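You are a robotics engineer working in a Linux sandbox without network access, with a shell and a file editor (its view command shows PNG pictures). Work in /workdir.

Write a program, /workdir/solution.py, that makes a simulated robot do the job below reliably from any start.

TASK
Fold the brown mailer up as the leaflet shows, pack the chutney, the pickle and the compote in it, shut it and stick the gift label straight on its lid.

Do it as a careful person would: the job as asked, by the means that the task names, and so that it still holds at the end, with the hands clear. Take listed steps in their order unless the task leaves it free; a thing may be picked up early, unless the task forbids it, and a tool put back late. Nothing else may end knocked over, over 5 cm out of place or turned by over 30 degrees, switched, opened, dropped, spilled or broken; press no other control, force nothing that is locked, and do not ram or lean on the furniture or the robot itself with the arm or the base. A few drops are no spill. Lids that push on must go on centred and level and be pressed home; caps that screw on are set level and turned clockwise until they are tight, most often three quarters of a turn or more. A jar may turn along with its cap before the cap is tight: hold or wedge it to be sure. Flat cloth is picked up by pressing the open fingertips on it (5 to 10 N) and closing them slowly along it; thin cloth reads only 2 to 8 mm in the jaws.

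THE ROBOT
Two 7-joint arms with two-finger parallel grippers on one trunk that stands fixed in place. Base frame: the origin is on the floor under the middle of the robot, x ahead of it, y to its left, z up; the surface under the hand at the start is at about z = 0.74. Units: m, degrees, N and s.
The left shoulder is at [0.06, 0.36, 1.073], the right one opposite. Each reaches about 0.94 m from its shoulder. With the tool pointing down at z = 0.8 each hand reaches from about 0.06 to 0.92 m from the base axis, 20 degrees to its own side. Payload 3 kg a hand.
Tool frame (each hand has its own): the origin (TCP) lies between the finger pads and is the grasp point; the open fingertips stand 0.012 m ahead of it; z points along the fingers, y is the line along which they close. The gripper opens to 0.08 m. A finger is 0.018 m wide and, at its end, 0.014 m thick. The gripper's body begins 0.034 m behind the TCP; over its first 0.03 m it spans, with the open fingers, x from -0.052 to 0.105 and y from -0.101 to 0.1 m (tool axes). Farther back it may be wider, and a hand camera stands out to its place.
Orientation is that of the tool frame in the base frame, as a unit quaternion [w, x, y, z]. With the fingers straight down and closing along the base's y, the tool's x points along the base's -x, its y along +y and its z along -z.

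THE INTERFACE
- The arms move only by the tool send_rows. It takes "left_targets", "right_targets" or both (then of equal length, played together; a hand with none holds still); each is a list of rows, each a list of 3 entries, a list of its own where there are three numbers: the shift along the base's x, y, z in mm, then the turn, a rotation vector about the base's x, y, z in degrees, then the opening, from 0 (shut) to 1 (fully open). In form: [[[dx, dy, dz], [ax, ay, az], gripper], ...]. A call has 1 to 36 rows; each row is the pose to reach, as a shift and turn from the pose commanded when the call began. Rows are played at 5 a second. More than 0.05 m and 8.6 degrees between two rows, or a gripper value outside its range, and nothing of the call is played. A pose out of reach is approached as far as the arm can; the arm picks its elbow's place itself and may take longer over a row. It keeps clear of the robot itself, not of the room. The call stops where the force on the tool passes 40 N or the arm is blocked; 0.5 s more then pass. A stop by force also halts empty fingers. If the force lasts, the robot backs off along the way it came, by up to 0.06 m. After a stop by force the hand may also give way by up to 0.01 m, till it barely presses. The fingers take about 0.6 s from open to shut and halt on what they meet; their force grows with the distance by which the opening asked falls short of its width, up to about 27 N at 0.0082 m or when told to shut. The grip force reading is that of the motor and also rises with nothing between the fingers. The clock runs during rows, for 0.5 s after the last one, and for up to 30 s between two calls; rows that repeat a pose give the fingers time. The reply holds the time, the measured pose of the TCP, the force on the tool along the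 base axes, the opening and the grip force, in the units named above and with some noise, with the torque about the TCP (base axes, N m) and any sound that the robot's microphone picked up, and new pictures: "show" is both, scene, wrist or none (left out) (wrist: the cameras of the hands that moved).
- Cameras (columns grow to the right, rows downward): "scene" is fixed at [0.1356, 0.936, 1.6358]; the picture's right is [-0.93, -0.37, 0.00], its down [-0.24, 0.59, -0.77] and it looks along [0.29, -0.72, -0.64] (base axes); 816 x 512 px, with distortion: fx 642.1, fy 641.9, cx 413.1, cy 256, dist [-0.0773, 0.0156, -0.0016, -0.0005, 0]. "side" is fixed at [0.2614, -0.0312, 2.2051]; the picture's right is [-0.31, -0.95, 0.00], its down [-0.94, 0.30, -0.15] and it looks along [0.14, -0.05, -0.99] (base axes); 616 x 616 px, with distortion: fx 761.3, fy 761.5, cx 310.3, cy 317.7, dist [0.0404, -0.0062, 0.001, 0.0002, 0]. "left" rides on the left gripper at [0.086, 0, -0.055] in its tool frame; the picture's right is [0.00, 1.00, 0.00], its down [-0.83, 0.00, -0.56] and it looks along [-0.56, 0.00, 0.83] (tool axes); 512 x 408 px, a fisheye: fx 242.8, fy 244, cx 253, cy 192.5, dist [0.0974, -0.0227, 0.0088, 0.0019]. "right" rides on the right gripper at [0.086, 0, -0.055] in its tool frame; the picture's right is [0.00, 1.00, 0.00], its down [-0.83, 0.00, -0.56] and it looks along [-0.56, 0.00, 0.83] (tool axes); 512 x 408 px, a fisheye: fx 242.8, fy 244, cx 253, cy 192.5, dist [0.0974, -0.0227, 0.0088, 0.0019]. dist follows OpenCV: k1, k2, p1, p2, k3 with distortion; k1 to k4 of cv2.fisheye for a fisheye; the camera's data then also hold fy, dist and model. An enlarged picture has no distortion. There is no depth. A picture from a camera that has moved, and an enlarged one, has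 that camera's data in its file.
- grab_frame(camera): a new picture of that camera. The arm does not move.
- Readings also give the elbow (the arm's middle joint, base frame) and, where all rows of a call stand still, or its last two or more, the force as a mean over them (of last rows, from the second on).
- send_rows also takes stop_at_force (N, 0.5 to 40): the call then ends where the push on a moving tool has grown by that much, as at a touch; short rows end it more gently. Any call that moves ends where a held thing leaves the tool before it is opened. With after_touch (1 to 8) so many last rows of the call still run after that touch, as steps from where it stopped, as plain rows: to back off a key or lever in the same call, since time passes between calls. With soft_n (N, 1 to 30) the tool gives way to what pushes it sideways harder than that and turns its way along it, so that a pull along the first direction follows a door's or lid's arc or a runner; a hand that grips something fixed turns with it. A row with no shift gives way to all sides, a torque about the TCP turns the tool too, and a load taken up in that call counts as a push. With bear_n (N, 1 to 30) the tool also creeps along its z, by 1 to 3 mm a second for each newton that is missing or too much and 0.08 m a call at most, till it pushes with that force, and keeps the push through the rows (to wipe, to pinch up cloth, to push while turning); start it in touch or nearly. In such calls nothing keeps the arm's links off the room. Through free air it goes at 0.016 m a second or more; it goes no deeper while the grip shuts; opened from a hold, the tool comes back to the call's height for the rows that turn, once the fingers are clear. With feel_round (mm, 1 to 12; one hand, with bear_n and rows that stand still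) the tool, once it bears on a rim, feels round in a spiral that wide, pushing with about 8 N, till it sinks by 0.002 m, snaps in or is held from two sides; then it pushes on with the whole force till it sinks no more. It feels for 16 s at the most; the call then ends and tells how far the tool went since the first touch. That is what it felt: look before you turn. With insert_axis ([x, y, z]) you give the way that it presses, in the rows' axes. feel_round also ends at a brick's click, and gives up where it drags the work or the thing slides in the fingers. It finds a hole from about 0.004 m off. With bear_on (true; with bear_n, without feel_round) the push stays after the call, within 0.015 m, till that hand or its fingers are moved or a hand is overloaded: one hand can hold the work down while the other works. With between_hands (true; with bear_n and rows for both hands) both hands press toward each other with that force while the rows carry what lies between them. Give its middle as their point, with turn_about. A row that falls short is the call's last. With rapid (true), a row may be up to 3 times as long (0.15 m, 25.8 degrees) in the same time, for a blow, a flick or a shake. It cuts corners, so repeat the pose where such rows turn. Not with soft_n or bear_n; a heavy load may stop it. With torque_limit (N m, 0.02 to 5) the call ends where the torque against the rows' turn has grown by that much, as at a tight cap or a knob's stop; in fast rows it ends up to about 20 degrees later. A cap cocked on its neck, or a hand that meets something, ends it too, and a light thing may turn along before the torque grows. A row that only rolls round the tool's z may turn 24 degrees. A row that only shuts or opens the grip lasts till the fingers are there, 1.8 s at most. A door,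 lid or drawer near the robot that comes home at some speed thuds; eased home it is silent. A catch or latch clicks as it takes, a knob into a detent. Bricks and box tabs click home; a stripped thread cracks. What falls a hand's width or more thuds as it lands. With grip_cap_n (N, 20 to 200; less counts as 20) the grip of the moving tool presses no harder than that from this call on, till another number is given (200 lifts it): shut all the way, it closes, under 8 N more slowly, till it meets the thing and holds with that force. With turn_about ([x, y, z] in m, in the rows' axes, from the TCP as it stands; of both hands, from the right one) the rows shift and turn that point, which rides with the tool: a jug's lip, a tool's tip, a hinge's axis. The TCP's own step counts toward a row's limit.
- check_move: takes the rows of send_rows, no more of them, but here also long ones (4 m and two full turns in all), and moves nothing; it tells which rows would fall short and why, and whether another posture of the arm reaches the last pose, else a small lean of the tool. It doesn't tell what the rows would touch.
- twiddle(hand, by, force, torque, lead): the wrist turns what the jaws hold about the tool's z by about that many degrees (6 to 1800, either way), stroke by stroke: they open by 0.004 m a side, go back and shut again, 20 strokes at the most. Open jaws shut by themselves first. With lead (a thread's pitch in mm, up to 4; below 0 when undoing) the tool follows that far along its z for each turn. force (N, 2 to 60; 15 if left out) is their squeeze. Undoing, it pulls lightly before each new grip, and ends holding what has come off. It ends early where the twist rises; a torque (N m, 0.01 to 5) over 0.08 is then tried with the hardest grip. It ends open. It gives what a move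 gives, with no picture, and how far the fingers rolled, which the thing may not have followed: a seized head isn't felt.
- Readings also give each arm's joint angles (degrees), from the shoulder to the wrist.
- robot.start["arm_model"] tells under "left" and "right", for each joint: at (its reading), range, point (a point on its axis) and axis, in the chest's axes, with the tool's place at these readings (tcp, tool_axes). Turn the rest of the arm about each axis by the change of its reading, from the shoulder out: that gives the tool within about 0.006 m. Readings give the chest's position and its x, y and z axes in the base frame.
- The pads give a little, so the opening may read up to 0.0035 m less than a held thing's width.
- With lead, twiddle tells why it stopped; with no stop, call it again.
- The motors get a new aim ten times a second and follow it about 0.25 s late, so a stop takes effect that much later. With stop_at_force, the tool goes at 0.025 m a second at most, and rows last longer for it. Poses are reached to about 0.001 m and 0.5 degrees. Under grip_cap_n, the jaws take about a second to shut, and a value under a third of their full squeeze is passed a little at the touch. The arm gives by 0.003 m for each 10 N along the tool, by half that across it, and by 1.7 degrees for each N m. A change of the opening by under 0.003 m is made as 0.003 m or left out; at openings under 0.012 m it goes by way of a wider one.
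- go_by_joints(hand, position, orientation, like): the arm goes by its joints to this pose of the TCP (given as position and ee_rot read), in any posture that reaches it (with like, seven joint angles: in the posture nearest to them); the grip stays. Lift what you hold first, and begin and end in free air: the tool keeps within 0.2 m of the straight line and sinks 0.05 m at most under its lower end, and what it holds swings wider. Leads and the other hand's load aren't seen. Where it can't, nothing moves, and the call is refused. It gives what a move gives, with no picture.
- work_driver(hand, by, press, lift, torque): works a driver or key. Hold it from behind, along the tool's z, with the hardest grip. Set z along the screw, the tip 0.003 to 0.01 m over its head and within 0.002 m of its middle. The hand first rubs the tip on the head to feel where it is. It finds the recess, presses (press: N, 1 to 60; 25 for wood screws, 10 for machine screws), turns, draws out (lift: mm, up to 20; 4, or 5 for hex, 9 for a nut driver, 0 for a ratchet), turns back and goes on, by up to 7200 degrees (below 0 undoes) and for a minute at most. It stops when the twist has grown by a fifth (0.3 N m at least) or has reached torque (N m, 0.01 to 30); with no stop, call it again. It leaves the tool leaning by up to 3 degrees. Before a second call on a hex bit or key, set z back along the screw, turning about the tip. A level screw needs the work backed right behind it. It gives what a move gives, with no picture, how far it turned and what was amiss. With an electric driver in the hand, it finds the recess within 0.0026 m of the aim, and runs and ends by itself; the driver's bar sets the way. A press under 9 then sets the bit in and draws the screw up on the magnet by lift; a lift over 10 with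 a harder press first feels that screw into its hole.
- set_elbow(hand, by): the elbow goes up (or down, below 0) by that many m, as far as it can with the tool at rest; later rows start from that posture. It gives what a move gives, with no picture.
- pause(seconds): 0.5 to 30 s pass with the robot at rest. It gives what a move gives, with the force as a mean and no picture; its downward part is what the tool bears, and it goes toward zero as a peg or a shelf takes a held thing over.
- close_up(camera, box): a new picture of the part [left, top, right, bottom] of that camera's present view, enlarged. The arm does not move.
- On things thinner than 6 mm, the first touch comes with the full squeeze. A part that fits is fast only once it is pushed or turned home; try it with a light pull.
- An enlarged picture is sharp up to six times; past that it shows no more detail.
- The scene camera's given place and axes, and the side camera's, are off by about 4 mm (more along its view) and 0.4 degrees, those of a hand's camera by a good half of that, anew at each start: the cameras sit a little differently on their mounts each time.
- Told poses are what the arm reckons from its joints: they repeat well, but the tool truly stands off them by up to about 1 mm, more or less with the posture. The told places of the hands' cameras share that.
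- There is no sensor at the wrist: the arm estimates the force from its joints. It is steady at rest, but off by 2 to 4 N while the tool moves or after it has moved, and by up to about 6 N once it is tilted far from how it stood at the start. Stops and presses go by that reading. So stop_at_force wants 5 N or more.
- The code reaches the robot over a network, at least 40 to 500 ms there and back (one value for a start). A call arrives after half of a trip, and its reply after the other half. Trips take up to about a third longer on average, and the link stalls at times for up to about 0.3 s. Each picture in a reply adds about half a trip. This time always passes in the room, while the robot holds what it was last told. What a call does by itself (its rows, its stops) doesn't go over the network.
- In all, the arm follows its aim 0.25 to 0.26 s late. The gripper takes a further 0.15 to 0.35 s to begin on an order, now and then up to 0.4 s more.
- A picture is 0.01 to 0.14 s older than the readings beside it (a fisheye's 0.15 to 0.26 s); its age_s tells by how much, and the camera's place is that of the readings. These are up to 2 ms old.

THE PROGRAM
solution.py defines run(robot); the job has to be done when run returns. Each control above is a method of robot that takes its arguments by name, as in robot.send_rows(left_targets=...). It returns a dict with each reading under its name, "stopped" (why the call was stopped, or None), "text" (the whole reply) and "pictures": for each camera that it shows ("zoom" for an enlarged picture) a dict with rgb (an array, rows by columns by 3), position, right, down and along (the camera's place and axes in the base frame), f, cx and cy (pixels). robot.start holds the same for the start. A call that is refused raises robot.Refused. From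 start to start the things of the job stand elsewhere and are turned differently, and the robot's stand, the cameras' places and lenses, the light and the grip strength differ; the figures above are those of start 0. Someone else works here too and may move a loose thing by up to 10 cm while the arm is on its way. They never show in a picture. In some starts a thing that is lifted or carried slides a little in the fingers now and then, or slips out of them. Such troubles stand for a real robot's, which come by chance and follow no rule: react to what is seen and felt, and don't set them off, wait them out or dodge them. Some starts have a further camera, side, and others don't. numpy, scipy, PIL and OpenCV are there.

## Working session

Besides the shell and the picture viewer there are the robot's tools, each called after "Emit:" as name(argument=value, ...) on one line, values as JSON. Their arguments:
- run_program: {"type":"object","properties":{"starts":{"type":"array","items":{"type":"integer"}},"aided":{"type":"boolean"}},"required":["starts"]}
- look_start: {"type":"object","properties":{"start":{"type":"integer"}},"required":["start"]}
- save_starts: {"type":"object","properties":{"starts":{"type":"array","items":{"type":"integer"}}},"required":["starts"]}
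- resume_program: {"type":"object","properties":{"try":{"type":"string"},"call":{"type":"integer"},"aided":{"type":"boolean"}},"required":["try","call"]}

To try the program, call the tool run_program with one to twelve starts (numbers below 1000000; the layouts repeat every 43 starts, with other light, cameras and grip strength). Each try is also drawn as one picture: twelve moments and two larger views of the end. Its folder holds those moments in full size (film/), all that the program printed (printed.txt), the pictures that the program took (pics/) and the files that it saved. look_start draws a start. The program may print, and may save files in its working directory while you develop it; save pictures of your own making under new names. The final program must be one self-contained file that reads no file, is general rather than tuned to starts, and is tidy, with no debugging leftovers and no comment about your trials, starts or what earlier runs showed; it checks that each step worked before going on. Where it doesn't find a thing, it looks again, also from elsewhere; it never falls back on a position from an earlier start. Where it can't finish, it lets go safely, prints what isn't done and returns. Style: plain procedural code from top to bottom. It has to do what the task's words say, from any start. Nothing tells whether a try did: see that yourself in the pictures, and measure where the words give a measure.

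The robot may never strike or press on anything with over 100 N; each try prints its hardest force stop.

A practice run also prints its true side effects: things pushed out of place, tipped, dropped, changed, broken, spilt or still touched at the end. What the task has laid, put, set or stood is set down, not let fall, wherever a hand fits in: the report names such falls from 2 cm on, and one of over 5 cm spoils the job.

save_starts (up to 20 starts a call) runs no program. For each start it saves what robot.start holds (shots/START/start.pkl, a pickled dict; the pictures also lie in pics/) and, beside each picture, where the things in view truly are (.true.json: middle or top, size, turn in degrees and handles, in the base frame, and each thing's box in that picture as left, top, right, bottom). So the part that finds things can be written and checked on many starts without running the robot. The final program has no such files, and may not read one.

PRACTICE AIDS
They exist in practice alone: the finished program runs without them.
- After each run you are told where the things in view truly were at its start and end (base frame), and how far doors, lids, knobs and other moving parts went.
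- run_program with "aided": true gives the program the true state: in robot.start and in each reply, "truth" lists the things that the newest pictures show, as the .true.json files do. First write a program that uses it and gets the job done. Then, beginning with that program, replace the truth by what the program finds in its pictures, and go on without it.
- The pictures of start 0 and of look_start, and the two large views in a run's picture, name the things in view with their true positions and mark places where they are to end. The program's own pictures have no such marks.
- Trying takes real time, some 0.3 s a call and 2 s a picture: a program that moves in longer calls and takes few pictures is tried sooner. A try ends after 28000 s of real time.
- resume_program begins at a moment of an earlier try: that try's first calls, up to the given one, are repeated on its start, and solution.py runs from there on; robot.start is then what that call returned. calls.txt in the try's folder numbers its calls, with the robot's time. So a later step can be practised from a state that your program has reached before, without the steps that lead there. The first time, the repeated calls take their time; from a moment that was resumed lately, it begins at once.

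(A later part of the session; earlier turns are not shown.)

Emit:
run_program(starts=[389,393,394,395,397,400,401,404,408,414,419,424])

```text
start 389: the program ran to its end; ended at 913 s after 526 calls; force stops 0; side effects: none; picture: runs/131_start389/film.png
truly, at the start (base frame, m): brown mailer middle [0.429, 0.069, 0.741], turned -71.0 degrees; chutney middle [0.397, 0.364, 0.762], turned 167.0 degrees; brown mailer inside top [0.433, 0.07, 0.743], turned -71.0 degrees; pickle middle [0.693, 0.316, 0.762], turned -119.0 degrees; compote middle [0.548, 0.376, 0.762], turned -82.0 degrees; gift label middle [0.435, -0.367, 0.815], turned -70.0 degrees; brown mailer left inner wall middle [0.357, 0.275, 0.741], turned to 0.0 degrees (shut 90.0, open 0.0); brown mailer left wall top middle [0.369, 0.239, 0.741], turned to 0.0 degrees (shut 90.0, open 0.0); brown mailer left back ear middle [0.478, 0.229, 0.741], turned to 0.0 degrees (shut 90.0, open 0.0); brown mailer left outer wall middle [0.382, 0.204, 0.741], turned to 0.0 degrees (shut 90.0, open 0.0); brown mailer left lid wing middle [0.578, 0.252, 0.741], turned to 0.0 degrees (shut 90.0, open 0.0); brown mailer left front ear middle [0.29, 0.163, 0.741], turned to -0.0 degrees (shut 90.0, open 0.0); brown mailer right inner wall middle [0.502, -0.137, 0.741], turned to 0.0 degrees (shut 90.0, open 0.0); brown mailer right wall top middle [0.49, -0.102, 0.741], turned to 0.0 degrees (shut 90.0, open 0.0); brown mailer right outer wall middle [0.477, -0.066, 0.741], turned to 0.0 degrees (shut 90.0, open 0.0); brown mailer right back ear middle [0.568, -0.025, 0.741], turned to 0.0 degrees (shut 90.0, open 0.0)
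truly, at the end (base frame, m): brown mailer middle [0.461, 0.036, 0.741], turned -91.0 degrees; brown mailer inside top [0.465, 0.036, 0.743], turned -91.0 degrees; pickle middle [0.436, 0.093, 0.765], turned -118.0 degrees; compote middle [0.436, 0.004, 0.765], turned -82.0 degrees; gift label middle [0.463, 0.015, 0.81], turned -91.0 degrees; brown mailer lid middle [0.462, 0.036, 0.808], turned to 91.5 degrees (shut 90.0, open 0.0); brown mailer back wall middle [0.527, 0.035, 0.776], turned to 90.6 degrees (shut 90.0, open 0.0); brown mailer right wall top middle [0.46, -0.07, 0.811], turned to 86.2 degrees (shut 90.0, open 0.0); brown mailer left wall top middle [0.462, 0.141, 0.811], turned to 86.3 degrees (shut 90.0, open 0.0); brown mailer right lid wing middle [0.46, -0.062, 0.782], turned to 89.2 degrees (shut 90.0, open 0.0); brown mailer left lid wing middle [0.462, 0.131, 0.782], turned to 93.9 degrees (shut 90.0, open 0.0); brown mailer tuck flap middle [0.397, 0.036, 0.775], turned to 88.1 degrees (shut 90.0, open 0.0); brown mailer front wall middle [0.394, 0.036, 0.776], turned to 89.4 degrees (shut 90.0, open 0.0); brown mailer right inner wall middle [0.46, -0.066, 0.777], turned to 93.2 degrees (shut 90.0, open 0.0); brown mailer left inner wall middle [0.462, 0.137, 0.777], turned to 93.1 degrees (shut 90.0, open 0.0); brown mailer right back ear middle [0.496, -0.07, 0.774], turned to 89.6 degrees (shut 90.0, open 0.0)
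truly, parts that move: brown mailer left inner wall turns from 90 (shut) to 0 (open) degrees: 0 at the start, 0 to 141.3 on the way, 93.1 at the end; brown mailer left wall top turns from 90 (shut) to 0 (open) degrees: 0 at the start, -0.2 to 89.4 on the way, 86.3 at the end; brown mailer left back ear turns from 90 (shut) to 0 (open) degrees: 0 at the start, 0 to 172 on the way, 89.6 at the end; brown mailer left outer wall turns from 90 (shut) to 0 (open) degrees: 0 at the start, 0 to 90.4 on the way, 89.6 at the end; brown mailer left lid wing turns from 90 (shut) to 0 (open) degrees: 0 at the start, -2.9 to 172 on the way, 93.9 at the end; brown mailer left front ear turns from 90 (shut) to 0 (open) degrees: -0 at the start, -0 to 172 on the way, 89.6 at the end; brown mailer right inner wall turns from 90 (shut) to 0 (open) degrees: 0 at the start, 0 to 140 on the way, 93.2 at the end; brown mailer right wall top turns from 90 (shut) to 0 (open) degrees: 0 at the start, -2.7 to 88.9 on the way, 86.2 at the end
The mailer is folded, packed, shut and labelled.

start 393: the program ran to its end; ended at 862 s after 533 calls; force stops 1, the hardest at 40 N; side effects: none; picture: runs/131_start393/film.png
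truly, at the start (base frame, m): brown mailer middle [0.485, 0.149, 0.741], turned -113.0 degrees; chutney middle [0.751, 0.31, 0.762], turned -38.0 degrees; brown mailer inside top [0.489, 0.147, 0.743], turned -113.0 degrees; pickle middle [0.423, 0.399, 0.762], turned -136.0 degrees; compote middle [0.659, 0.317, 0.762], turned -142.0 degrees; gift label middle [0.535, -0.333, 0.815], turned -61.0 degrees; brown mailer right back ear middle [0.523, -0.015, 0.741], turned to 0.0 degrees (shut 90.0, open 0.0); brown mailer right lid wing middle [0.621, -0.044, 0.741], turned to 0.0 degrees (shut 90.0, open 0.0); brown mailer right inner wall middle [0.399, -0.051, 0.741], turned to 0.0 degrees (shut 90.0, open 0.0); brown mailer left inner wall middle [0.572, 0.349, 0.741], turned to 0.0 degrees (shut 90.0, open 0.0); brown mailer right wall top middle [0.413, -0.017, 0.741], turned to 0.0 degrees (shut 90.0, open 0.0); brown mailer left wall top middle [0.557, 0.315, 0.741], turned to 0.0 degrees (shut 90.0, open 0.0); brown mailer right outer wall middle [0.428, 0.017, 0.741], turned to 0.0 degrees (shut 90.0, open 0.0); brown mailer left front ear middle [0.447, 0.312, 0.741], turned to -0.0 degrees (shut 90.0, open 0.0); brown mailer left outer wall middle [0.542, 0.28, 0.741], turned to 0.0 degrees (shut 90.0, open 0.0); label feeder middle [0.557, -0.321, 0.777], turned -61.0 degrees
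truly, at the end (base frame, m): brown mailer middle [0.467, 0.03, 0.741], turned -91.0 degrees; chutney middle [0.493, 0.032, 0.765], turned -37.0 degrees; brown mailer inside top [0.471, 0.03, 0.743], turned -91.0 degrees; pickle middle [0.441, 0.088, 0.765], turned -136.0 degrees; compote middle [0.441, -0.002, 0.765], turned -142.0 degrees; gift label middle [0.469, 0.009, 0.81], turned -91.0 degrees; brown mailer lid middle [0.468, 0.03, 0.808], turned to 91.5 degrees (shut 90.0, open 0.0); brown mailer back wall middle [0.534, 0.029, 0.776], turned to 90.6 degrees (shut 90.0, open 0.0); brown mailer right wall top middle [0.466, -0.075, 0.811], turned to 85.3 degrees (shut 90.0, open 0.0); brown mailer left wall top middle [0.469, 0.135, 0.811], turned to 86.7 degrees (shut 90.0, open 0.0); brown mailer right lid wing middle [0.467, -0.062, 0.783], turned to 101.0 degrees (shut 90.0, open 0.0); brown mailer left lid wing middle [0.47, 0.125, 0.782], turned to 94.5 degrees (shut 90.0, open 0.0); brown mailer tuck flap middle [0.404, 0.031, 0.775], turned to 88.1 degrees (shut 90.0, open 0.0); brown mailer front wall middle [0.401, 0.031, 0.776], turned to 89.4 degrees (shut 90.0, open 0.0); brown mailer right inner wall middle [0.466, -0.071, 0.777], turned to 94.1 degrees (shut 90.0, open 0.0); brown mailer left inner wall middle [0.469, 0.131, 0.777], turned to 92.7 degrees (shut 90.0, open 0.0)
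truly, parts that move: brown mailer right back ear turns from 90 (shut) to 0 (open) degrees: 0 at the start, 0 to 172 on the way, 89.6 at the end; brown mailer right lid wing turns from 90 (shut) to 0 (open) degrees: 0 at the start, -6.7 to 172 on the way, 101 at the end; brown mailer right inner wall turns from 90 (shut) to 0 (open) degrees: 0 at the start, 0 to 139.6 on the way, 94.1 at the end; brown mailer left inner wall turns from 90 (shut) to 0 (open) degrees: 0 at the start, 0 to 139.8 on the way, 92.7 at the end; brown mailer right wall top turns from 90 (shut) to 0 (open) degrees: 0 at the start, -0.3 to 88.7 on the way, 85.3 at the end; brown mailer left wall top turns from 90 (shut) to 0 (open) degrees: 0 at the start, -0.3 to 89.8 on the way, 86.7 at the end; brown mailer right outer wall turns from 90 (shut) to 0 (open) degrees: 0 at the start, 0 to 90.5 on the way, 89.6 at the end; brown mailer left front ear turns from 90 (shut) to 0 (open) degrees: -0 at the start, -0 to 172 on the way, 89.6 at the end
The mailer is folded, packed, shut and labelled.

start 394: the program ran to its end; ended at 998 s after 529 calls; force stops 0; side effects: none; picture: runs/131_start394/film.png
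truly, at the start (base frame, m): brown mailer middle [0.427, -0.15, 0.741], turned -69.0 degrees; chutney middle [0.427, 0.172, 0.762], turned -150.0 degrees; brown mailer inside top [0.43, -0.149, 0.743], turned -69.0 degrees; pickle middle [0.774, 0.03, 0.762], turned 97.0 degrees; compote middle [0.381, 0.291, 0.762], turned -147.0 degrees; gift label middle [0.484, -0.5, 0.815], turned -71.0 degrees; label feeder middle [0.508, -0.491, 0.777], turned -71.0 degrees; brown mailer right inner wall middle [0.504, -0.354, 0.741], turned to 0.0 degrees (shut 90.0, open 0.0); brown mailer right wall top middle [0.491, -0.319, 0.741], turned to 0.0 degrees (shut 90.0, open 0.0); brown mailer right outer wall middle [0.477, -0.284, 0.741], turned to 0.0 degrees (shut 90.0, open 0.0); brown mailer right back ear middle [0.568, -0.241, 0.741], turned to 0.0 degrees (shut 90.0, open 0.0); brown mailer right front ear middle [0.381, -0.312, 0.741], turned to -0.0 degrees (shut 90.0, open 0.0); brown mailer right lid wing middle [0.659, -0.193, 0.741], turned to 0.0 degrees (shut 90.0, open 0.0); brown mailer left lid wing middle [0.571, 0.037, 0.741], turned to 0.0 degrees (shut 90.0, open 0.0); brown mailer back wall middle [0.521, -0.114, 0.741], turned to -0.0 degrees (shut 90.0, open 0.0); brown mailer front wall middle [0.332, -0.186, 0.741], turned to 0.0 degrees (shut 90.0, open 0.0)
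truly, at the end (base frame, m): brown mailer middle [0.472, 0.022, 0.741], turned -87.0 degrees; chutney middle [0.499, 0.027, 0.765], turned -146.0 degrees; brown mailer inside top [0.476, 0.022, 0.743], turned -87.0 degrees; pickle middle [0.443, 0.078, 0.765], turned 102.0 degrees; compote middle [0.449, -0.01, 0.765], turned -144.0 degrees; gift label middle [0.473, 0.003, 0.81], turned -87.0 degrees; brown mailer lid middle [0.473, 0.022, 0.808], turned to 91.5 degrees (shut 90.0, open 0.0); brown mailer back wall middle [0.538, 0.026, 0.776], turned to 90.5 degrees (shut 90.0, open 0.0); brown mailer left wall top middle [0.466, 0.127, 0.811], turned to 86.1 degrees (shut 90.0, open 0.0); brown mailer right wall top middle [0.478, -0.083, 0.811], turned to 87.8 degrees (shut 90.0, open 0.0); brown mailer right lid wing middle [0.478, -0.072, 0.782], turned to 96.6 degrees (shut 90.0, open 0.0); brown mailer left lid wing middle [0.467, 0.117, 0.782], turned to 93.0 degrees (shut 90.0, open 0.0); brown mailer tuck flap middle [0.408, 0.018, 0.775], turned to 88.1 degrees (shut 90.0, open 0.0); brown mailer front wall middle [0.405, 0.018, 0.776], turned to 89.4 degrees (shut 90.0, open 0.0); brown mailer left inner wall middle [0.466, 0.123, 0.777], turned to 93.3 degrees (shut 90.0, open 0.0); brown mailer right inner wall middle [0.478, -0.079, 0.777], turned to 91.6 degrees (shut 90.0, open 0.0)
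truly, parts that move: brown mailer right inner wall turns from 90 (shut) to 0 (open) degrees: 0 at the start, 0 to 139.3 on the way, 91.6 at the end; brown mailer right wall top turns from 90 (shut) to 0 (open) degrees: 0 at the start, -0.2 to 89.2 on the way, 87.8 at the end; brown mailer right outer wall turns from 90 (shut) to 0 (open) degrees: 0 at the start, 0 to 90.4 on the way, 89.6 at the end; brown mailer right back ear turns from 90 (shut) to 0 (open) degrees: 0 at the start, 0 to 172 on the way, 89.6 at the end; brown mailer right front ear turns from 90 (shut) to 0 (open) degrees: -0 at the start, -0 to 172 on the way, 89.6 at the end; brown mailer right lid wing turns from 90 (shut) to 0 (open) degrees: 0 at the start, -5.9 to 172 on the way, 96.6 at the end; brown mailer left lid wing turns from 90 (shut) to 0 (open) degrees: 0 at the start, -3.1 to 172 on the way, 93 at the end; brown mailer back wall turns from 90 (shut) to 0 (open) degrees: -0 at the start, -0 to 91.9 on the way, 90.5 at the end
The mailer is folded, packed, shut and labelled.

start 395: the program ran to its end; ended at 860 s after 526 calls; force stops 0; side effects: none; picture: runs/131_start395/film.png
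truly, at the start (base frame, m): brown mailer middle [0.527, -0.015, 0.741], turned -96.0 degrees; chutney middle [0.416, 0.233, 0.762], turned -170.0 degrees; brown mailer inside top [0.531, -0.016, 0.743], turned -96.0 degrees; pickle middle [0.799, 0.279, 0.762], turned 112.0 degrees; compote middle [0.631, 0.278, 0.762], turned 39.0 degrees; gift label middle [0.663, -0.291, 0.815], turned -122.0 degrees; brown mailer right back ear middle [0.611, -0.16, 0.741], turned to 0.0 degrees (shut 90.0, open 0.0); label feeder middle [0.685, -0.305, 0.777], turned -122.0 degrees; brown mailer right wall top middle [0.507, -0.195, 0.741], turned to 0.0 degrees (shut 90.0, open 0.0); brown mailer right outer wall middle [0.511, -0.157, 0.741], turned to 0.0 degrees (shut 90.0, open 0.0); brown mailer right inner wall middle [0.503, -0.232, 0.741], turned to 0.0 degrees (shut 90.0, open 0.0); brown mailer right lid wing middle [0.714, -0.16, 0.741], turned to 0.0 degrees (shut 90.0, open 0.0); brown mailer back wall middle [0.628, -0.026, 0.741], turned to -0.0 degrees (shut 90.0, open 0.0); brown mailer right front ear middle [0.413, -0.138, 0.741], turned to -0.0 degrees (shut 90.0, open 0.0); brown mailer left inner wall middle [0.552, 0.202, 0.741], turned to 0.0 degrees (shut 90.0, open 0.0); brown mailer lid middle [0.726, -0.037, 0.741], turned to -0.0 degrees (shut 90.0, open 0.0)
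truly, at the end (base frame, m): brown mailer middle [0.449, 0.02, 0.741], turned -86.0 degrees; chutney middle [0.484, 0.024, 0.765], turned -164.0 degrees; brown mailer inside top [0.453, 0.02, 0.743], turned -86.0 degrees; pickle middle [0.42, 0.074, 0.765], turned 119.0 degrees; compote middle [0.428, -0.015, 0.765], turned 44.0 degrees; gift label middle [0.455, 0.0, 0.81], turned -86.0 degrees; brown mailer lid middle [0.45, 0.02, 0.808], turned to 91.5 degrees (shut 90.0, open 0.0); brown mailer back wall middle [0.515, 0.025, 0.776], turned to 90.6 degrees (shut 90.0, open 0.0); brown mailer left wall top middle [0.441, 0.125, 0.811], turned to 87.7 degrees (shut 90.0, open 0.0); brown mailer right wall top middle [0.456, -0.085, 0.811], turned to 87.8 degrees (shut 90.0, open 0.0); brown mailer left lid wing middle [0.443, 0.115, 0.782], turned to 93.5 degrees (shut 90.0, open 0.0); brown mailer right lid wing middle [0.457, -0.077, 0.782], turned to 89.2 degrees (shut 90.0, open 0.0); brown mailer tuck flap middle [0.386, 0.015, 0.775], turned to 88.1 degrees (shut 90.0, open 0.0); brown mailer front wall middle [0.382, 0.015, 0.776], turned to 89.4 degrees (shut 90.0, open 0.0); brown mailer left inner wall middle [0.442, 0.121, 0.777], turned to 91.7 degrees (shut 90.0, open 0.0); brown mailer right inner wall middle [0.456, -0.081, 0.777], turned to 91.6 degrees (shut 90.0, open 0.0)
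truly, parts that move: brown mailer right back ear turns from 90 (shut) to 0 (open) degrees: 0 at the start, 0 to 172 on the way, 89.6 at the end; brown mailer right wall top turns from 90 (shut) to 0 (open) degrees: 0 at the start, -0.3 to 89.1 on the way, 87.8 at the end; brown mailer right outer wall turns from 90 (shut) to 0 (open) degrees: 0 at the start, 0 to 90.4 on the way, 89.6 at the end; brown mailer right inner wall turns from 90 (shut) to 0 (open) degrees: 0 at the start, 0 to 139.7 on the way, 91.6 at the end; brown mailer right lid wing turns from 90 (shut) to 0 (open) degrees: 0 at the start, -3.3 to 172 on the way, 89.2 at the end; brown mailer back wall turns from 90 (shut) to 0 (open) degrees: -0 at the start, -0 to 91.7 on the way, 90.6 at the end; brown mailer right front ear turns from 90 (shut) to 0 (open) degrees: -0 at the start, -0 to 172 on the way, 89.6 at the end; brown mailer left inner wall turns from 90 (shut) to 0 (open) degrees: 0 at the start, 0 to 140.5 on the way, 91.7 at the end
The mailer is folded, packed, shut and labelled.

start 397: the program ran to its end; ended at 878 s after 530 calls; force stops 0; side effects: none; picture: runs/131_start397/film.png
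truly, at the start (base frame, m): brown mailer middle [0.464, 0.03, 0.741], turned -100.0 degrees; chutney middle [0.591, 0.376, 0.762], turned -135.0 degrees; brown mailer inside top [0.468, 0.03, 0.743], turned -100.0 degrees; pickle middle [0.458, 0.348, 0.762], turned -4.0 degrees; compote middle [0.377, 0.419, 0.762], turned 78.0 degrees; gift label middle [0.6, -0.333, 0.815], turned -80.0 degrees; brown mailer right outer wall middle [0.44, -0.111, 0.741], turned to 0.0 degrees (shut 90.0, open 0.0); brown mailer right back ear middle [0.539, -0.12, 0.741], turned to 0.0 degrees (shut 90.0, open 0.0); brown mailer right wall top middle [0.433, -0.148, 0.741], turned to 0.0 degrees (shut 90.0, open 0.0); brown mailer back wall middle [0.564, 0.013, 0.741], turned to -0.0 degrees (shut 90.0, open 0.0); brown mailer left inner wall middle [0.501, 0.245, 0.741], turned to 0.0 degrees (shut 90.0, open 0.0); brown mailer right inner wall middle [0.427, -0.185, 0.741], turned to 0.0 degrees (shut 90.0, open 0.0); brown mailer right front ear middle [0.343, -0.086, 0.741], turned to -0.0 degrees (shut 90.0, open 0.0); brown mailer front wall middle [0.365, 0.047, 0.741], turned to 0.0 degrees (shut 90.0, open 0.0); brown mailer left wall top middle [0.495, 0.208, 0.741], turned to 0.0 degrees (shut 90.0, open 0.0); brown mailer right lid wing middle [0.642, -0.125, 0.741], turned to 0.0 degrees (shut 90.0, open 0.0)
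truly, at the end (base frame, m): brown mailer middle [0.459, 0.036, 0.741], turned -91.0 degrees; chutney middle [0.488, 0.039, 0.765], turned -139.0 degrees; brown mailer inside top [0.463, 0.036, 0.743], turned -91.0 degrees; pickle middle [0.436, 0.094, 0.765], turned 8.0 degrees; compote middle [0.435, 0.005, 0.765], turned 78.0 degrees; gift label middle [0.459, 0.016, 0.81], turned -92.0 degrees; brown mailer lid middle [0.459, 0.036, 0.808], turned to 91.5 degrees (shut 90.0, open 0.0); brown mailer back wall middle [0.525, 0.034, 0.776], turned to 90.6 degrees (shut 90.0, open 0.0); brown mailer left wall top middle [0.461, 0.141, 0.811], turned to 88.2 degrees (shut 90.0, open 0.0); brown mailer right wall top middle [0.456, -0.07, 0.811], turned to 85.3 degrees (shut 90.0, open 0.0); brown mailer left lid wing middle [0.462, 0.131, 0.782], turned to 93.5 degrees (shut 90.0, open 0.0); brown mailer right lid wing middle [0.457, -0.062, 0.782], turned to 89.2 degrees (shut 90.0, open 0.0); brown mailer tuck flap middle [0.395, 0.037, 0.775], turned to 88.1 degrees (shut 90.0, open 0.0); brown mailer front wall middle [0.392, 0.037, 0.776], turned to 89.4 degrees (shut 90.0, open 0.0); brown mailer left inner wall middle [0.461, 0.137, 0.777], turned to 91.2 degrees (shut 90.0, open 0.0); brown mailer right inner wall middle [0.456, -0.066, 0.777], turned to 94.1 degrees (shut 90.0, open 0.0)
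truly, parts that move: brown mailer right outer wall turns from 90 (shut) to 0 (open) degrees: 0 at the start, 0 to 90.4 on the way, 89.6 at the end; brown mailer right back ear turns from 90 (shut) to 0 (open) degrees: 0 at the start, 0 to 172 on the way, 89.6 at the end; brown mailer right wall top turns from 90 (shut) to 0 (open) degrees: 0 at the start, -0.3 to 88.6 on the way, 85.3 at the end; brown mailer back wall turns from 90 (shut) to 0 (open) degrees: -0 at the start, -0 to 91.4 on the way, 90.6 at the end; brown mailer left inner wall turns from 90 (shut) to 0 (open) degrees: 0 at the start, 0 to 139.7 on the way, 91.2 at the end; brown mailer right inner wall turns from 90 (shut) to 0 (open) degrees: 0 at the start, 0 to 139.9 on the way, 94.1 at the end; brown mailer right front ear turns from 90 (shut) to 0 (open) degrees: -0 at the start, -0 to 172 on the way, 89.6 at the end; brown mailer front wall turns from 90 (shut) to 0 (open) degrees: 0 at the start, 0 to 90.3 on the way, 89.4 at the end
The mailer is folded, packed, shut and labelled.

start 400: the program ran to its end; ended at 966 s after 531 calls; force stops 0; side effects: none; picture: runs/131_start400/film.png
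truly, at the start (base frame, m): brown mailer middle [0.495, -0.06, 0.741], turned -115.0 degrees; chutney middle [0.494, 0.365, 0.762], turned -52.0 degrees; brown mailer inside top [0.499, -0.061, 0.743], turned -115.0 degrees; pickle middle [0.671, 0.213, 0.762], turned -173.0 degrees; compote middle [0.76, 0.221, 0.762], turned 40.0 degrees; gift label middle [0.683, -0.342, 0.815], turned -119.0 degrees; brown mailer left front ear middle [0.463, 0.105, 0.741], turned to -0.0 degrees (shut 90.0, open 0.0); brown mailer left inner wall middle [0.588, 0.138, 0.741], turned to 0.0 degrees (shut 90.0, open 0.0); brown mailer left wall top middle [0.573, 0.104, 0.741], turned to 0.0 degrees (shut 90.0, open 0.0); brown mailer left outer wall middle [0.556, 0.07, 0.741], turned to 0.0 degrees (shut 90.0, open 0.0); brown mailer back wall middle [0.587, -0.103, 0.741], turned to -0.0 degrees (shut 90.0, open 0.0); brown mailer right back ear middle [0.528, -0.224, 0.741], turned to 0.0 degrees (shut 90.0, open 0.0); brown mailer right lid wing middle [0.625, -0.257, 0.741], turned to 0.0 degrees (shut 90.0, open 0.0); brown mailer lid middle [0.677, -0.145, 0.741], turned to -0.0 degrees (shut 90.0, open 0.0); brown mailer right outer wall middle [0.434, -0.189, 0.741], turned to 0.0 degrees (shut 90.0, open 0.0); brown mailer right wall top middle [0.418, -0.223, 0.741], turned to 0.0 degrees (shut 90.0, open 0.0)
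truly, at the end (base frame, m): brown mailer middle [0.467, 0.028, 0.741], turned -88.0 degrees; brown mailer inside top [0.471, 0.028, 0.743], turned -88.0 degrees; pickle middle [0.437, 0.085, 0.765], turned -168.0 degrees; compote middle [0.444, -0.004, 0.765], turned 43.0 degrees; gift label middle [0.47, 0.007, 0.81], turned -88.0 degrees; brown mailer lid middle [0.468, 0.028, 0.808], turned to 91.5 degrees (shut 90.0, open 0.0); brown mailer back wall middle [0.534, 0.031, 0.776], turned to 90.6 degrees (shut 90.0, open 0.0); brown mailer right wall top middle [0.472, -0.077, 0.811], turned to 88.0 degrees (shut 90.0, open 0.0); brown mailer left wall top middle [0.463, 0.133, 0.811], turned to 86.4 degrees (shut 90.0, open 0.0); brown mailer right lid wing middle [0.472, -0.066, 0.782], turned to 96.1 degrees (shut 90.0, open 0.0); brown mailer left lid wing middle [0.464, 0.123, 0.782], turned to 94.9 degrees (shut 90.0, open 0.0); brown mailer tuck flap middle [0.404, 0.026, 0.775], turned to 88.1 degrees (shut 90.0, open 0.0); brown mailer front wall middle [0.401, 0.025, 0.776], turned to 89.4 degrees (shut 90.0, open 0.0); brown mailer right inner wall middle [0.472, -0.073, 0.777], turned to 91.4 degrees (shut 90.0, open 0.0); brown mailer left inner wall middle [0.463, 0.13, 0.777], turned to 92.9 degrees (shut 90.0, open 0.0); brown mailer left back ear middle [0.499, 0.135, 0.774], turned to 89.6 degrees (shut 90.0, open 0.0)
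truly, parts that move: brown mailer left front ear turns from 90 (shut) to 0 (open) degrees: -0 at the start, -0 to 172 on the way, 89.6 at the end; brown mailer left inner wall turns from 90 (shut) to 0 (open) degrees: 0 at the start, 0 to 140.6 on the way, 92.9 at the end; brown mailer left wall top turns from 90 (shut) to 0 (open) degrees: 0 at the start, -0.3 to 89.3 on the way, 86.4 at the end; brown mailer left outer wall turns from 90 (shut) to 0 (open) degrees: 0 at the start, 0 to 90.4 on the way, 89.6 at the end; brown mailer back wall turns from 90 (shut) to 0 (open) degrees: -0 at the start, -0 to 91.8 on the way, 90.6 at the end; brown mailer right back ear turns from 90 (shut) to 0 (open) degrees: 0 at the start, 0 to 172 on the way, 89.6 at the end; brown mailer right lid wing turns from 90 (shut) to 0 (open) degrees: 0 at the start, -12.8 to 172 on the way, 96.1 at the end; brown mailer lid turns from 90 (shut) to 0 (open) degrees: -0 at the start, -1 to 91.5 on the way, 91.5 at the end
The mailer is folded, packed, shut and labelled.

start 401: the program ran to its end; ended at 934 s after 537 calls; force stops 1, the hardest at 40 N; side effects: none; picture: runs/131_start401/film.png
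truly, at the start (base frame, m): brown mailer middle [0.409, 0.019, 0.741], turned -72.0 degrees; chutney middle [0.639, 0.266, 0.762], turned 114.0 degrees; brown mailer inside top [0.413, 0.02, 0.743], turned -72.0 degrees; pickle middle [0.476, 0.35, 0.762], turned 97.0 degrees; compote middle [0.356, 0.326, 0.762], turned -179.0 degrees; gift label middle [0.509, -0.304, 0.815], turned -124.0 degrees; brown mailer right outer wall middle [0.453, -0.117, 0.741], turned to 0.0 degrees (shut 90.0, open 0.0); brown mailer front wall middle [0.313, -0.012, 0.741], turned to 0.0 degrees (shut 90.0, open 0.0); brown mailer right front ear middle [0.356, -0.14, 0.741], turned to -0.0 degrees (shut 90.0, open 0.0); brown mailer right wall top middle [0.465, -0.153, 0.741], turned to 0.0 degrees (shut 90.0, open 0.0); brown mailer back wall middle [0.506, 0.05, 0.741], turned to -0.0 degrees (shut 90.0, open 0.0); brown mailer right back ear middle [0.546, -0.079, 0.741], turned to 0.0 degrees (shut 90.0, open 0.0); brown mailer right inner wall middle [0.476, -0.189, 0.741], turned to 0.0 degrees (shut 90.0, open 0.0); brown mailer left outer wall middle [0.366, 0.155, 0.741], turned to 0.0 degrees (shut 90.0, open 0.0); brown mailer left lid wing middle [0.564, 0.198, 0.741], turned to 0.0 degrees (shut 90.0, open 0.0); brown mailer left front ear middle [0.273, 0.117, 0.741], turned to -0.0 degrees (shut 90.0, open 0.0)
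truly, at the end (base frame, m): brown mailer middle [0.464, 0.073, 0.741], turned -90.0 degrees; chutney middle [0.491, 0.075, 0.765], turned 111.0 degrees; brown mailer inside top [0.468, 0.073, 0.743], turned -90.0 degrees; pickle middle [0.438, 0.13, 0.765], turned 98.0 degrees; compote middle [0.438, 0.042, 0.765], turned -172.0 degrees; gift label middle [0.466, 0.052, 0.81], turned -91.0 degrees; brown mailer lid middle [0.464, 0.073, 0.808], turned to 91.5 degrees (shut 90.0, open 0.0); brown mailer back wall middle [0.53, 0.073, 0.776], turned to 90.6 degrees (shut 90.0, open 0.0); brown mailer right wall top middle [0.463, -0.032, 0.811], turned to 83.5 degrees (shut 90.0, open 0.0); brown mailer left wall top middle [0.464, 0.178, 0.811], turned to 87.2 degrees (shut 90.0, open 0.0); brown mailer left lid wing middle [0.465, 0.168, 0.782], turned to 93.6 degrees (shut 90.0, open 0.0); brown mailer right lid wing middle [0.464, -0.024, 0.782], turned to 89.2 degrees (shut 90.0, open 0.0); brown mailer tuck flap middle [0.4, 0.074, 0.775], turned to 88.1 degrees (shut 90.0, open 0.0); brown mailer front wall middle [0.397, 0.074, 0.776], turned to 89.4 degrees (shut 90.0, open 0.0); brown mailer right inner wall middle [0.463, -0.028, 0.777], turned to 95.8 degrees (shut 90.0, open 0.0); brown mailer left inner wall middle [0.464, 0.174, 0.777], turned to 92.2 degrees (shut 90.0, open 0.0)
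truly, parts that move: brown mailer right outer wall turns from 90 (shut) to 0 (open) degrees: 0 at the start, 0 to 90.4 on the way, 89.6 at the end; brown mailer front wall turns from 90 (shut) to 0 (open) degrees: 0 at the start, 0 to 90.2 on the way, 89.4 at the end; brown mailer right front ear turns from 90 (shut) to 0 (open) degrees: -0 at the start, -0 to 172 on the way, 89.6 at the end; brown mailer right wall top turns from 90 (shut) to 0 (open) degrees: 0 at the start, -2.6 to 88.3 on the way, 83.5 at the end; brown mailer back wall turns from 90 (shut) to 0 (open) degrees: -0 at the start, -0 to 91.5 on the way, 90.6 at the end; brown mailer right back ear turns from 90 (shut) to 0 (open) degrees: 0 at the start, 0 to 172 on the way, 89.6 at the end; brown mailer right inner wall turns from 90 (shut) to 0 (open) degrees: 0 at the start, 0 to 139.8 on the way, 95.8 at the end; brown mailer left outer wall turns from 90 (shut) to 0 (open) degrees: 0 at the start, 0 to 90.4 on the way, 89.6 at the end
The mailer is folded, packed, shut and labelled.

start 404: the program ran to its end; ended at 941 s after 540 calls; force stops 1, the hardest at 40 N; side effects: none; picture: runs/131_start404/film.png
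truly, at the start (base frame, m): brown mailer middle [0.394, 0.037, 0.741], turned -83.0 degrees; chutney middle [0.452, 0.382, 0.762], turned -177.0 degrees; brown mailer inside top [0.398, 0.037, 0.743], turned -83.0 degrees; pickle middle [0.338, 0.344, 0.762], turned 4.0 degrees; compote middle [0.619, 0.35, 0.762], turned 72.0 degrees; gift label middle [0.649, -0.197, 0.815], turned -56.0 degrees; brown mailer left inner wall middle [0.367, 0.253, 0.741], turned to 0.0 degrees (shut 90.0, open 0.0); brown mailer left back ear middle [0.476, 0.183, 0.741], turned to 0.0 degrees (shut 90.0, open 0.0); brown mailer left wall top middle [0.371, 0.216, 0.741], turned to 0.0 degrees (shut 90.0, open 0.0); brown mailer right lid wing middle [0.609, -0.06, 0.741], turned to 0.0 degrees (shut 90.0, open 0.0); brown mailer right back ear middle [0.51, -0.085, 0.741], turned to 0.0 degrees (shut 90.0, open 0.0); brown mailer left lid wing middle [0.579, 0.184, 0.741], turned to 0.0 degrees (shut 90.0, open 0.0); brown mailer back wall middle [0.494, 0.049, 0.741], turned to -0.0 degrees (shut 90.0, open 0.0); brown mailer lid middle [0.593, 0.062, 0.741], turned to -0.0 degrees (shut 90.0, open 0.0); brown mailer left outer wall middle [0.376, 0.179, 0.741], turned to 0.0 degrees (shut 90.0, open 0.0); label feeder middle [0.67, -0.183, 0.777], turned -56.0 degrees
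truly, at the end (base frame, m): brown mailer middle [0.459, 0.036, 0.741], turned -90.0 degrees; chutney middle [0.487, 0.04, 0.765], turned -176.0 degrees; brown mailer inside top [0.463, 0.036, 0.743], turned -90.0 degrees; pickle middle [0.433, 0.094, 0.765], turned -10.0 degrees; compote middle [0.436, 0.005, 0.765], turned 73.0 degrees; gift label middle [0.461, 0.016, 0.81], turned -90.0 degrees; brown mailer lid middle [0.46, 0.036, 0.808], turned to 91.5 degrees (shut 90.0, open 0.0); brown mailer back wall middle [0.525, 0.036, 0.776], turned to 90.6 degrees (shut 90.0, open 0.0); brown mailer left wall top middle [0.459, 0.141, 0.811], turned to 88.0 degrees (shut 90.0, open 0.0); brown mailer right wall top middle [0.459, -0.069, 0.811], turned to 85.2 degrees (shut 90.0, open 0.0); brown mailer left lid wing middle [0.46, 0.131, 0.782], turned to 93.5 degrees (shut 90.0, open 0.0); brown mailer right lid wing middle [0.459, -0.061, 0.782], turned to 90.2 degrees (shut 90.0, open 0.0); brown mailer tuck flap middle [0.395, 0.036, 0.775], turned to 88.1 degrees (shut 90.0, open 0.0); brown mailer front wall middle [0.392, 0.036, 0.776], turned to 89.4 degrees (shut 90.0, open 0.0); brown mailer left inner wall middle [0.459, 0.137, 0.777], turned to 91.4 degrees (shut 90.0, open 0.0); brown mailer right inner wall middle [0.459, -0.066, 0.777], turned to 94.1 degrees (shut 90.0, open 0.0)
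truly, parts that move: brown mailer left inner wall turns from 90 (shut) to 0 (open) degrees: 0 at the start, 0 to 140.8 on the way, 91.4 at the end; brown mailer left back ear turns from 90 (shut) to 0 (open) degrees: 0 at the start, 0 to 172 on the way, 89.6 at the end; brown mailer left wall top turns from 90 (shut) to 0 (open) degrees: 0 at the start, -0.2 to 89.5 on the way, 88 at the end; brown mailer right lid wing turns from 90 (shut) to 0 (open) degrees: 0 at the start, -9.1 to 172 on the way, 90.2 at the end; brown mailer right back ear turns from 90 (shut) to 0 (open) degrees: 0 at the start, 0 to 172 on the way, 89.6 at the end; brown mailer left lid wing turns from 90 (shut) to 0 (open) degrees: 0 at the start, -2.9 to 172 on the way, 93.5 at the end; brown mailer back wall turns from 90 (shut) to 0 (open) degrees: -0 at the start, -0 to 92 on the way, 90.6 at the end; brown mailer lid turns from 90 (shut) to 0 (open) degrees: -0 at the start, -1.2 to 91.5 on the way, 91.5 at the end
The mailer is folded, packed, shut and labelled.

start 408: the program ran to its end; ended at 935 s after 524 calls; force stops 0; side effects: none; picture: runs/131_start408/film.png
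truly, at the start (base frame, m): brown mailer middle [0.48, -0.053, 0.741], turned -85.0 degrees; chutney middle [0.507, 0.311, 0.762], turned 38.0 degrees; brown mailer inside top [0.484, -0.053, 0.743], turned -85.0 degrees; pickle middle [0.633, 0.313, 0.762], turned -20.0 degrees; compote middle [0.698, 0.182, 0.762], turned 3.0 degrees; gift label middle [0.69, -0.319, 0.815], turned -90.0 degrees; brown mailer right back ear middle [0.592, -0.178, 0.741], turned to 0.0 degrees (shut 90.0, open 0.0); brown mailer right outer wall middle [0.494, -0.196, 0.741], turned to 0.0 degrees (shut 90.0, open 0.0); brown mailer right wall top middle [0.497, -0.233, 0.741], turned to 0.0 degrees (shut 90.0, open 0.0); brown mailer right inner wall middle [0.501, -0.27, 0.741], turned to 0.0 degrees (shut 90.0, open 0.0); brown mailer right lid wing middle [0.692, -0.157, 0.741], turned to 0.0 degrees (shut 90.0, open 0.0); label feeder middle [0.716, -0.318, 0.777], turned -90.0 degrees; brown mailer back wall middle [0.581, -0.044, 0.741], turned to -0.0 degrees (shut 90.0, open 0.0); brown mailer right front ear middle [0.394, -0.197, 0.741], turned to -0.0 degrees (shut 90.0, open 0.0); brown mailer lid middle [0.68, -0.034, 0.741], turned to -0.0 degrees (shut 90.0, open 0.0); brown mailer front wall middle [0.38, -0.063, 0.741], turned to 0.0 degrees (shut 90.0, open 0.0)
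truly, at the end (base frame, m): brown mailer middle [0.455, 0.015, 0.741], turned -85.0 degrees; chutney middle [0.486, 0.021, 0.765], turned 45.0 degrees; brown mailer inside top [0.459, 0.015, 0.743], turned -85.0 degrees; pickle middle [0.425, 0.069, 0.765], turned -15.0 degrees; compote middle [0.434, -0.02, 0.765], turned 15.0 degrees; gift label middle [0.458, -0.005, 0.81], turned -85.0 degrees; brown mailer lid middle [0.456, 0.015, 0.808], turned to 91.5 degrees (shut 90.0, open 0.0); brown mailer back wall middle [0.521, 0.02, 0.776], turned to 90.6 degrees (shut 90.0, open 0.0); brown mailer right wall top middle [0.464, -0.09, 0.811], turned to 88.1 degrees (shut 90.0, open 0.0); brown mailer left wall top middle [0.446, 0.119, 0.811], turned to 86.2 degrees (shut 90.0, open 0.0); brown mailer left lid wing middle [0.447, 0.11, 0.782], turned to 93.8 degrees (shut 90.0, open 0.0); brown mailer right lid wing middle [0.464, -0.082, 0.782], turned to 89.2 degrees (shut 90.0, open 0.0); brown mailer tuck flap middle [0.392, 0.009, 0.775], turned to 88.1 degrees (shut 90.0, open 0.0); brown mailer front wall middle [0.388, 0.009, 0.776], turned to 89.4 degrees (shut 90.0, open 0.0); brown mailer right inner wall middle [0.464, -0.086, 0.777], turned to 91.3 degrees (shut 90.0, open 0.0); brown mailer left inner wall middle [0.446, 0.116, 0.777], turned to 93.2 degrees (shut 90.0, open 0.0)
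truly, parts that move: brown mailer right back ear turns from 90 (shut) to 0 (open) degrees: 0 at the start, 0 to 172 on the way, 89.6 at the end; brown mailer right outer wall turns from 90 (shut) to 0 (open) degrees: 0 at the start, 0 to 90.4 on the way, 89.6 at the end; brown mailer right wall top turns from 90 (shut) to 0 (open) degrees: 0 at the start, -0.2 to 89.6 on the way, 88.1 at the end; brown mailer right inner wall turns from 90 (shut) to 0 (open) degrees: 0 at the start, 0 to 140.3 on the way, 91.3 at the end; brown mailer right lid wing turns from 90 (shut) to 0 (open) degrees: 0 at the start, -7.4 to 172 on the way, 89.2 at the end; brown mailer back wall turns from 90 (shut) to 0 (open) degrees: -0 at the start, -0 to 91.9 on the way, 90.6 at the end; brown mailer right front ear turns from 90 (shut) to 0 (open) degrees: -0 at the start, -0 to 172 on the way, 89.6 at the end; brown mailer lid turns from 90 (shut) to 0 (open) degrees: -0 at the start, -1.3 to 91.5 on the way, 91.5 at the end
The mailer is folded, packed, shut and labelled.

start 414: the program ran to its end; ended at 922 s after 570 calls; force stops 1, the hardest at 40 N; side effects: none; picture: runs/131_start414/film.png
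truly, at the start (base frame, m): brown mailer middle [0.475, -0.078, 0.741], turned -90.0 degrees; chutney middle [0.361, 0.209, 0.762], turned 112.0 degrees; brown mailer inside top [0.479, -0.078, 0.743], turned -90.0 degrees; pickle middle [0.619, 0.216, 0.762], turned -152.0 degrees; compote middle [0.414, 0.321, 0.762], turned 88.0 degrees; gift label middle [0.705, -0.345, 0.815], turned -115.0 degrees; label feeder middle [0.729, -0.356, 0.777], turned -115.0 degrees; brown mailer right back ear middle [0.575, -0.212, 0.741], turned to 0.0 degrees (shut 90.0, open 0.0); brown mailer right lid wing middle [0.677, -0.2, 0.741], turned to 0.0 degrees (shut 90.0, open 0.0); brown mailer left inner wall middle [0.474, 0.141, 0.741], turned to 0.0 degrees (shut 90.0, open 0.0); brown mailer right inner wall middle [0.476, -0.296, 0.741], turned to 0.0 degrees (shut 90.0, open 0.0); brown mailer right wall top middle [0.476, -0.258, 0.741], turned to 0.0 degrees (shut 90.0, open 0.0); brown mailer right outer wall middle [0.476, -0.221, 0.741], turned to 0.0 degrees (shut 90.0, open 0.0); brown mailer left wall top middle [0.474, 0.103, 0.741], turned to 0.0 degrees (shut 90.0, open 0.0); brown mailer left back ear middle [0.574, 0.058, 0.741], turned to 0.0 degrees (shut 90.0, open 0.0); brown mailer left outer wall middle [0.475, 0.065, 0.741], turned to 0.0 degrees (shut 90.0, open 0.0)
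truly, at the end (base frame, m): brown mailer middle [0.464, 0.023, 0.741], turned -88.0 degrees; chutney middle [0.49, 0.027, 0.765], turned 157.0 degrees; brown mailer inside top [0.468, 0.023, 0.743], turned -88.0 degrees; pickle middle [0.438, 0.079, 0.765], turned -151.0 degrees; compote middle [0.441, -0.009, 0.765], turned 92.0 degrees; gift label middle [0.467, 0.002, 0.81], turned -89.0 degrees; brown mailer lid middle [0.465, 0.023, 0.808], turned to 91.5 degrees (shut 90.0, open 0.0); brown mailer back wall middle [0.53, 0.025, 0.776], turned to 90.6 degrees (shut 90.0, open 0.0); brown mailer right wall top middle [0.467, -0.082, 0.811], turned to 87.8 degrees (shut 90.0, open 0.0); brown mailer left wall top middle [0.46, 0.128, 0.811], turned to 85.8 degrees (shut 90.0, open 0.0); brown mailer right lid wing middle [0.467, -0.072, 0.782], turned to 94.0 degrees (shut 90.0, open 0.0); brown mailer left lid wing middle [0.462, 0.118, 0.782], turned to 94.4 degrees (shut 90.0, open 0.0); brown mailer tuck flap middle [0.4, 0.021, 0.775], turned to 88.1 degrees (shut 90.0, open 0.0); brown mailer front wall middle [0.397, 0.021, 0.776], turned to 89.4 degrees (shut 90.0, open 0.0); brown mailer right inner wall middle [0.467, -0.078, 0.777], turned to 91.6 degrees (shut 90.0, open 0.0); brown mailer left inner wall middle [0.461, 0.124, 0.777], turned to 93.6 degrees (shut 90.0, open 0.0)
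truly, parts that move: brown mailer right back ear turns from 90 (shut) to 0 (open) degrees: 0 at the start, 0 to 172 on the way, 89.6 at the end; brown mailer right lid wing turns from 90 (shut) to 0 (open) degrees: 0 at the start, -2.5 to 172 on the way, 94 at the end; brown mailer left inner wall turns from 90 (shut) to 0 (open) degrees: 0 at the start, 0 to 140.3 on the way, 93.6 at the end; brown mailer right inner wall turns from 90 (shut) to 0 (open) degrees: 0 at the start, 0 to 138.5 on the way, 91.6 at the end; brown mailer right wall top turns from 90 (shut) to 0 (open) degrees: 0 at the start, -0.2 to 88.9 on the way, 87.8 at the end; brown mailer right outer wall turns from 90 (shut) to 0 (open) degrees: 0 at the start, 0 to 90.4 on the way, 89.6 at the end; brown mailer left wall top turns from 90 (shut) to 0 (open) degrees: 0 at the start, -0.3 to 89.4 on the way, 85.8 at the end; brown mailer left back ear turns from 90 (shut) to 0 (open) degrees: 0 at the start, 0 to 172 on the way, 89.6 at the end
The mailer is folded, packed, shut and labelled.

start 419: the program ran to its end; ended at 896 s after 556 calls; force stops 1, the hardest at 40 N; side effects: none; picture: runs/131_start419/film.png
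truly, at the start (base frame, m): brown mailer middle [0.403, 0.001, 0.741], turned -77.0 degrees; chutney middle [0.404, 0.335, 0.762], turned 107.0 degrees; brown mailer inside top [0.407, 0.002, 0.743], turned -77.0 degrees; pickle middle [0.55, 0.321, 0.762], turned 6.0 degrees; compote middle [0.662, 0.293, 0.762], turned 41.0 degrees; gift label middle [0.604, -0.302, 0.815], turned -100.0 degrees; brown mailer right back ear middle [0.53, -0.109, 0.741], turned to 0.0 degrees (shut 90.0, open 0.0); brown mailer left back ear middle [0.47, 0.155, 0.741], turned to 0.0 degrees (shut 90.0, open 0.0); brown mailer right lid wing middle [0.627, -0.074, 0.741], turned to 0.0 degrees (shut 90.0, open 0.0); brown mailer right outer wall middle [0.435, -0.139, 0.741], turned to 0.0 degrees (shut 90.0, open 0.0); brown mailer right wall top middle [0.443, -0.176, 0.741], turned to 0.0 degrees (shut 90.0, open 0.0); brown mailer left lid wing middle [0.572, 0.166, 0.741], turned to 0.0 degrees (shut 90.0, open 0.0); brown mailer left inner wall middle [0.354, 0.214, 0.741], turned to 0.0 degrees (shut 90.0, open 0.0); brown mailer right inner wall middle [0.451, -0.212, 0.741], turned to 0.0 degrees (shut 90.0, open 0.0); brown mailer left wall top middle [0.363, 0.177, 0.741], turned to 0.0 degrees (shut 90.0, open 0.0); brown mailer back wall middle [0.502, 0.023, 0.741], turned to -0.0 degrees (shut 90.0, open 0.0)
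truly, at the end (base frame, m): brown mailer middle [0.467, 0.028, 0.741], turned -89.0 degrees; chutney middle [0.492, 0.029, 0.765], turned 140.0 degrees; brown mailer inside top [0.471, 0.028, 0.743], turned -89.0 degrees; pickle middle [0.438, 0.083, 0.765], turned 8.0 degrees; compote middle [0.442, -0.006, 0.765], turned 43.0 degrees; gift label middle [0.47, 0.007, 0.81], turned -90.0 degrees; brown mailer lid middle [0.468, 0.028, 0.808], turned to 91.5 degrees (shut 90.0, open 0.0); brown mailer back wall middle [0.534, 0.029, 0.776], turned to 90.6 degrees (shut 90.0, open 0.0); brown mailer left wall top middle [0.466, 0.133, 0.811], turned to 86.9 degrees (shut 90.0, open 0.0); brown mailer right wall top middle [0.469, -0.078, 0.811], turned to 86.7 degrees (shut 90.0, open 0.0); brown mailer right lid wing middle [0.47, -0.066, 0.782], turned to 97.4 degrees (shut 90.0, open 0.0); brown mailer left lid wing middle [0.467, 0.123, 0.782], turned to 94.8 degrees (shut 90.0, open 0.0); brown mailer tuck flap middle [0.404, 0.027, 0.775], turned to 88.1 degrees (shut 90.0, open 0.0); brown mailer front wall middle [0.401, 0.027, 0.776], turned to 89.4 degrees (shut 90.0, open 0.0); brown mailer left inner wall middle [0.466, 0.129, 0.777], turned to 92.5 degrees (shut 90.0, open 0.0); brown mailer right inner wall middle [0.469, -0.074, 0.777], turned to 92.7 degrees (shut 90.0, open 0.0)
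truly, parts that move: brown mailer right back ear turns from 90 (shut) to 0 (open) degrees: 0 at the start, 0 to 172 on the way, 89.6 at the end; brown mailer left back ear turns from 90 (shut) to 0 (open) degrees: 0 at the start, 0 to 172 on the way, 89.6 at the end; brown mailer right lid wing turns from 90 (shut) to 0 (open) degrees: 0 at the start, -5.7 to 172 on the way, 97.4 at the end; brown mailer right outer wall turns from 90 (shut) to 0 (open) degrees: 0 at the start, 0 to 90.4 on the way, 89.6 at the end; brown mailer right wall top turns from 90 (shut) to 0 (open) degrees: 0 at the start, -0.3 to 89.5 on the way, 86.7 at the end; brown mailer left lid wing turns from 90 (shut) to 0 (open) degrees: 0 at the start, -2.5 to 172 on the way, 94.8 at the end; brown mailer left inner wall turns from 90 (shut) to 0 (open) degrees: 0 at the start, 0 to 140.1 on the way, 92.5 at the end; brown mailer right inner wall turns from 90 (shut) to 0 (open) degrees: 0 at the start, 0 to 139.3 on the way, 92.7 at the end
The mailer is folded, packed, shut and labelled.

start 424: the program ran to its end; ended at 886 s after 539 calls; force stops 2, the hardest at 40 N; side effects: none; picture: runs/131_start424/film.png
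truly, at the start (base frame, m): brown mailer middle [0.365, 0.042, 0.741], turned -81.0 degrees; chutney middle [0.476, 0.314, 0.762], turned 116.0 degrees; brown mailer inside top [0.369, 0.042, 0.743], turned -81.0 degrees; pickle middle [0.572, 0.278, 0.762], turned -24.0 degrees; compote middle [0.725, 0.126, 0.762], turned -89.0 degrees; gift label middle [0.436, -0.425, 0.815], turned -60.0 degrees; brown mailer right lid wing middle [0.583, -0.049, 0.741], turned to 0.0 degrees (shut 90.0, open 0.0); brown mailer right back ear middle [0.485, -0.076, 0.741], turned to 0.0 degrees (shut 90.0, open 0.0); brown mailer left back ear middle [0.443, 0.19, 0.741], turned to 0.0 degrees (shut 90.0, open 0.0); brown mailer left inner wall middle [0.332, 0.257, 0.741], turned to 0.0 degrees (shut 90.0, open 0.0); brown mailer left lid wing middle [0.545, 0.194, 0.741], turned to 0.0 degrees (shut 90.0, open 0.0); brown mailer left wall top middle [0.337, 0.22, 0.741], turned to 0.0 degrees (shut 90.0, open 0.0); brown mailer left outer wall middle [0.343, 0.183, 0.741], turned to 0.0 degrees (shut 90.0, open 0.0); brown mailer right wall top middle [0.393, -0.137, 0.741], turned to 0.0 degrees (shut 90.0, open 0.0); brown mailer right outer wall middle [0.387, -0.1, 0.741], turned to 0.0 degrees (shut 90.0, open 0.0); brown mailer right inner wall middle [0.399, -0.174, 0.741], turned to 0.0 degrees (shut 90.0, open 0.0)
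truly, at the end (base frame, m): brown mailer middle [0.474, 0.028, 0.741], turned -90.0 degrees; chutney middle [0.502, 0.03, 0.765], turned 120.0 degrees; brown mailer inside top [0.478, 0.028, 0.743], turned -90.0 degrees; pickle middle [0.449, 0.087, 0.765], turned -26.0 degrees; compote middle [0.449, -0.003, 0.765], turned -89.0 degrees; gift label middle [0.477, 0.007, 0.81], turned -91.0 degrees; brown mailer lid middle [0.475, 0.028, 0.808], turned to 91.5 degrees (shut 90.0, open 0.0); brown mailer back wall middle [0.541, 0.027, 0.776], turned to 90.6 degrees (shut 90.0, open 0.0); brown mailer left wall top middle [0.475, 0.133, 0.811], turned to 86.4 degrees (shut 90.0, open 0.0); brown mailer right wall top middle [0.474, -0.077, 0.811], turned to 85.4 degrees (shut 90.0, open 0.0); brown mailer right lid wing middle [0.475, -0.064, 0.783], turned to 101.5 degrees (shut 90.0, open 0.0); brown mailer left lid wing middle [0.476, 0.124, 0.782], turned to 92.1 degrees (shut 90.0, open 0.0); brown mailer tuck flap middle [0.411, 0.028, 0.775], turned to 88.1 degrees (shut 90.0, open 0.0); brown mailer front wall middle [0.407, 0.028, 0.776], turned to 89.4 degrees (shut 90.0, open 0.0); brown mailer left inner wall middle [0.475, 0.129, 0.777], turned to 93.0 degrees (shut 90.0, open 0.0); brown mailer right inner wall middle [0.474, -0.074, 0.777], turned to 94.0 degrees (shut 90.0, open 0.0)
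truly, parts that move: brown mailer right lid wing turns from 90 (shut) to 0 (open) degrees: 0 at the start, -2.2 to 172 on the way, 101.5 at the end; brown mailer right back ear turns from 90 (shut) to 0 (open) degrees: 0 at the start, 0 to 172 on the way, 89.6 at the end; brown mailer left back ear turns from 90 (shut) to 0 (open) degrees: 0 at the start, 0 to 172 on the way, 89.6 at the end; brown mailer left inner wall turns from 90 (shut) to 0 (open) degrees: 0 at the start, 0 to 140.4 on the way, 93 at the end; brown mailer left lid wing turns from 90 (shut) to 0 (open) degrees: 0 at the start, -3.3 to 172 on the way, 92.1 at the end; brown mailer left wall top turns from 90 (shut) to 0 (open) degrees: 0 at the start, -0.3 to 89.8 on the way, 86.4 at the end; brown mailer left outer wall turns from 90 (shut) to 0 (open) degrees: 0 at the start, 0 to 90.4 on the way, 89.6 at the end; brown mailer right wall top turns from 90 (shut) to 0 (open) degrees: 0 at the start, -0.3 to 88.8 on the way, 85.4 at the end
The mailer is folded, packed, shut and labelled.
```

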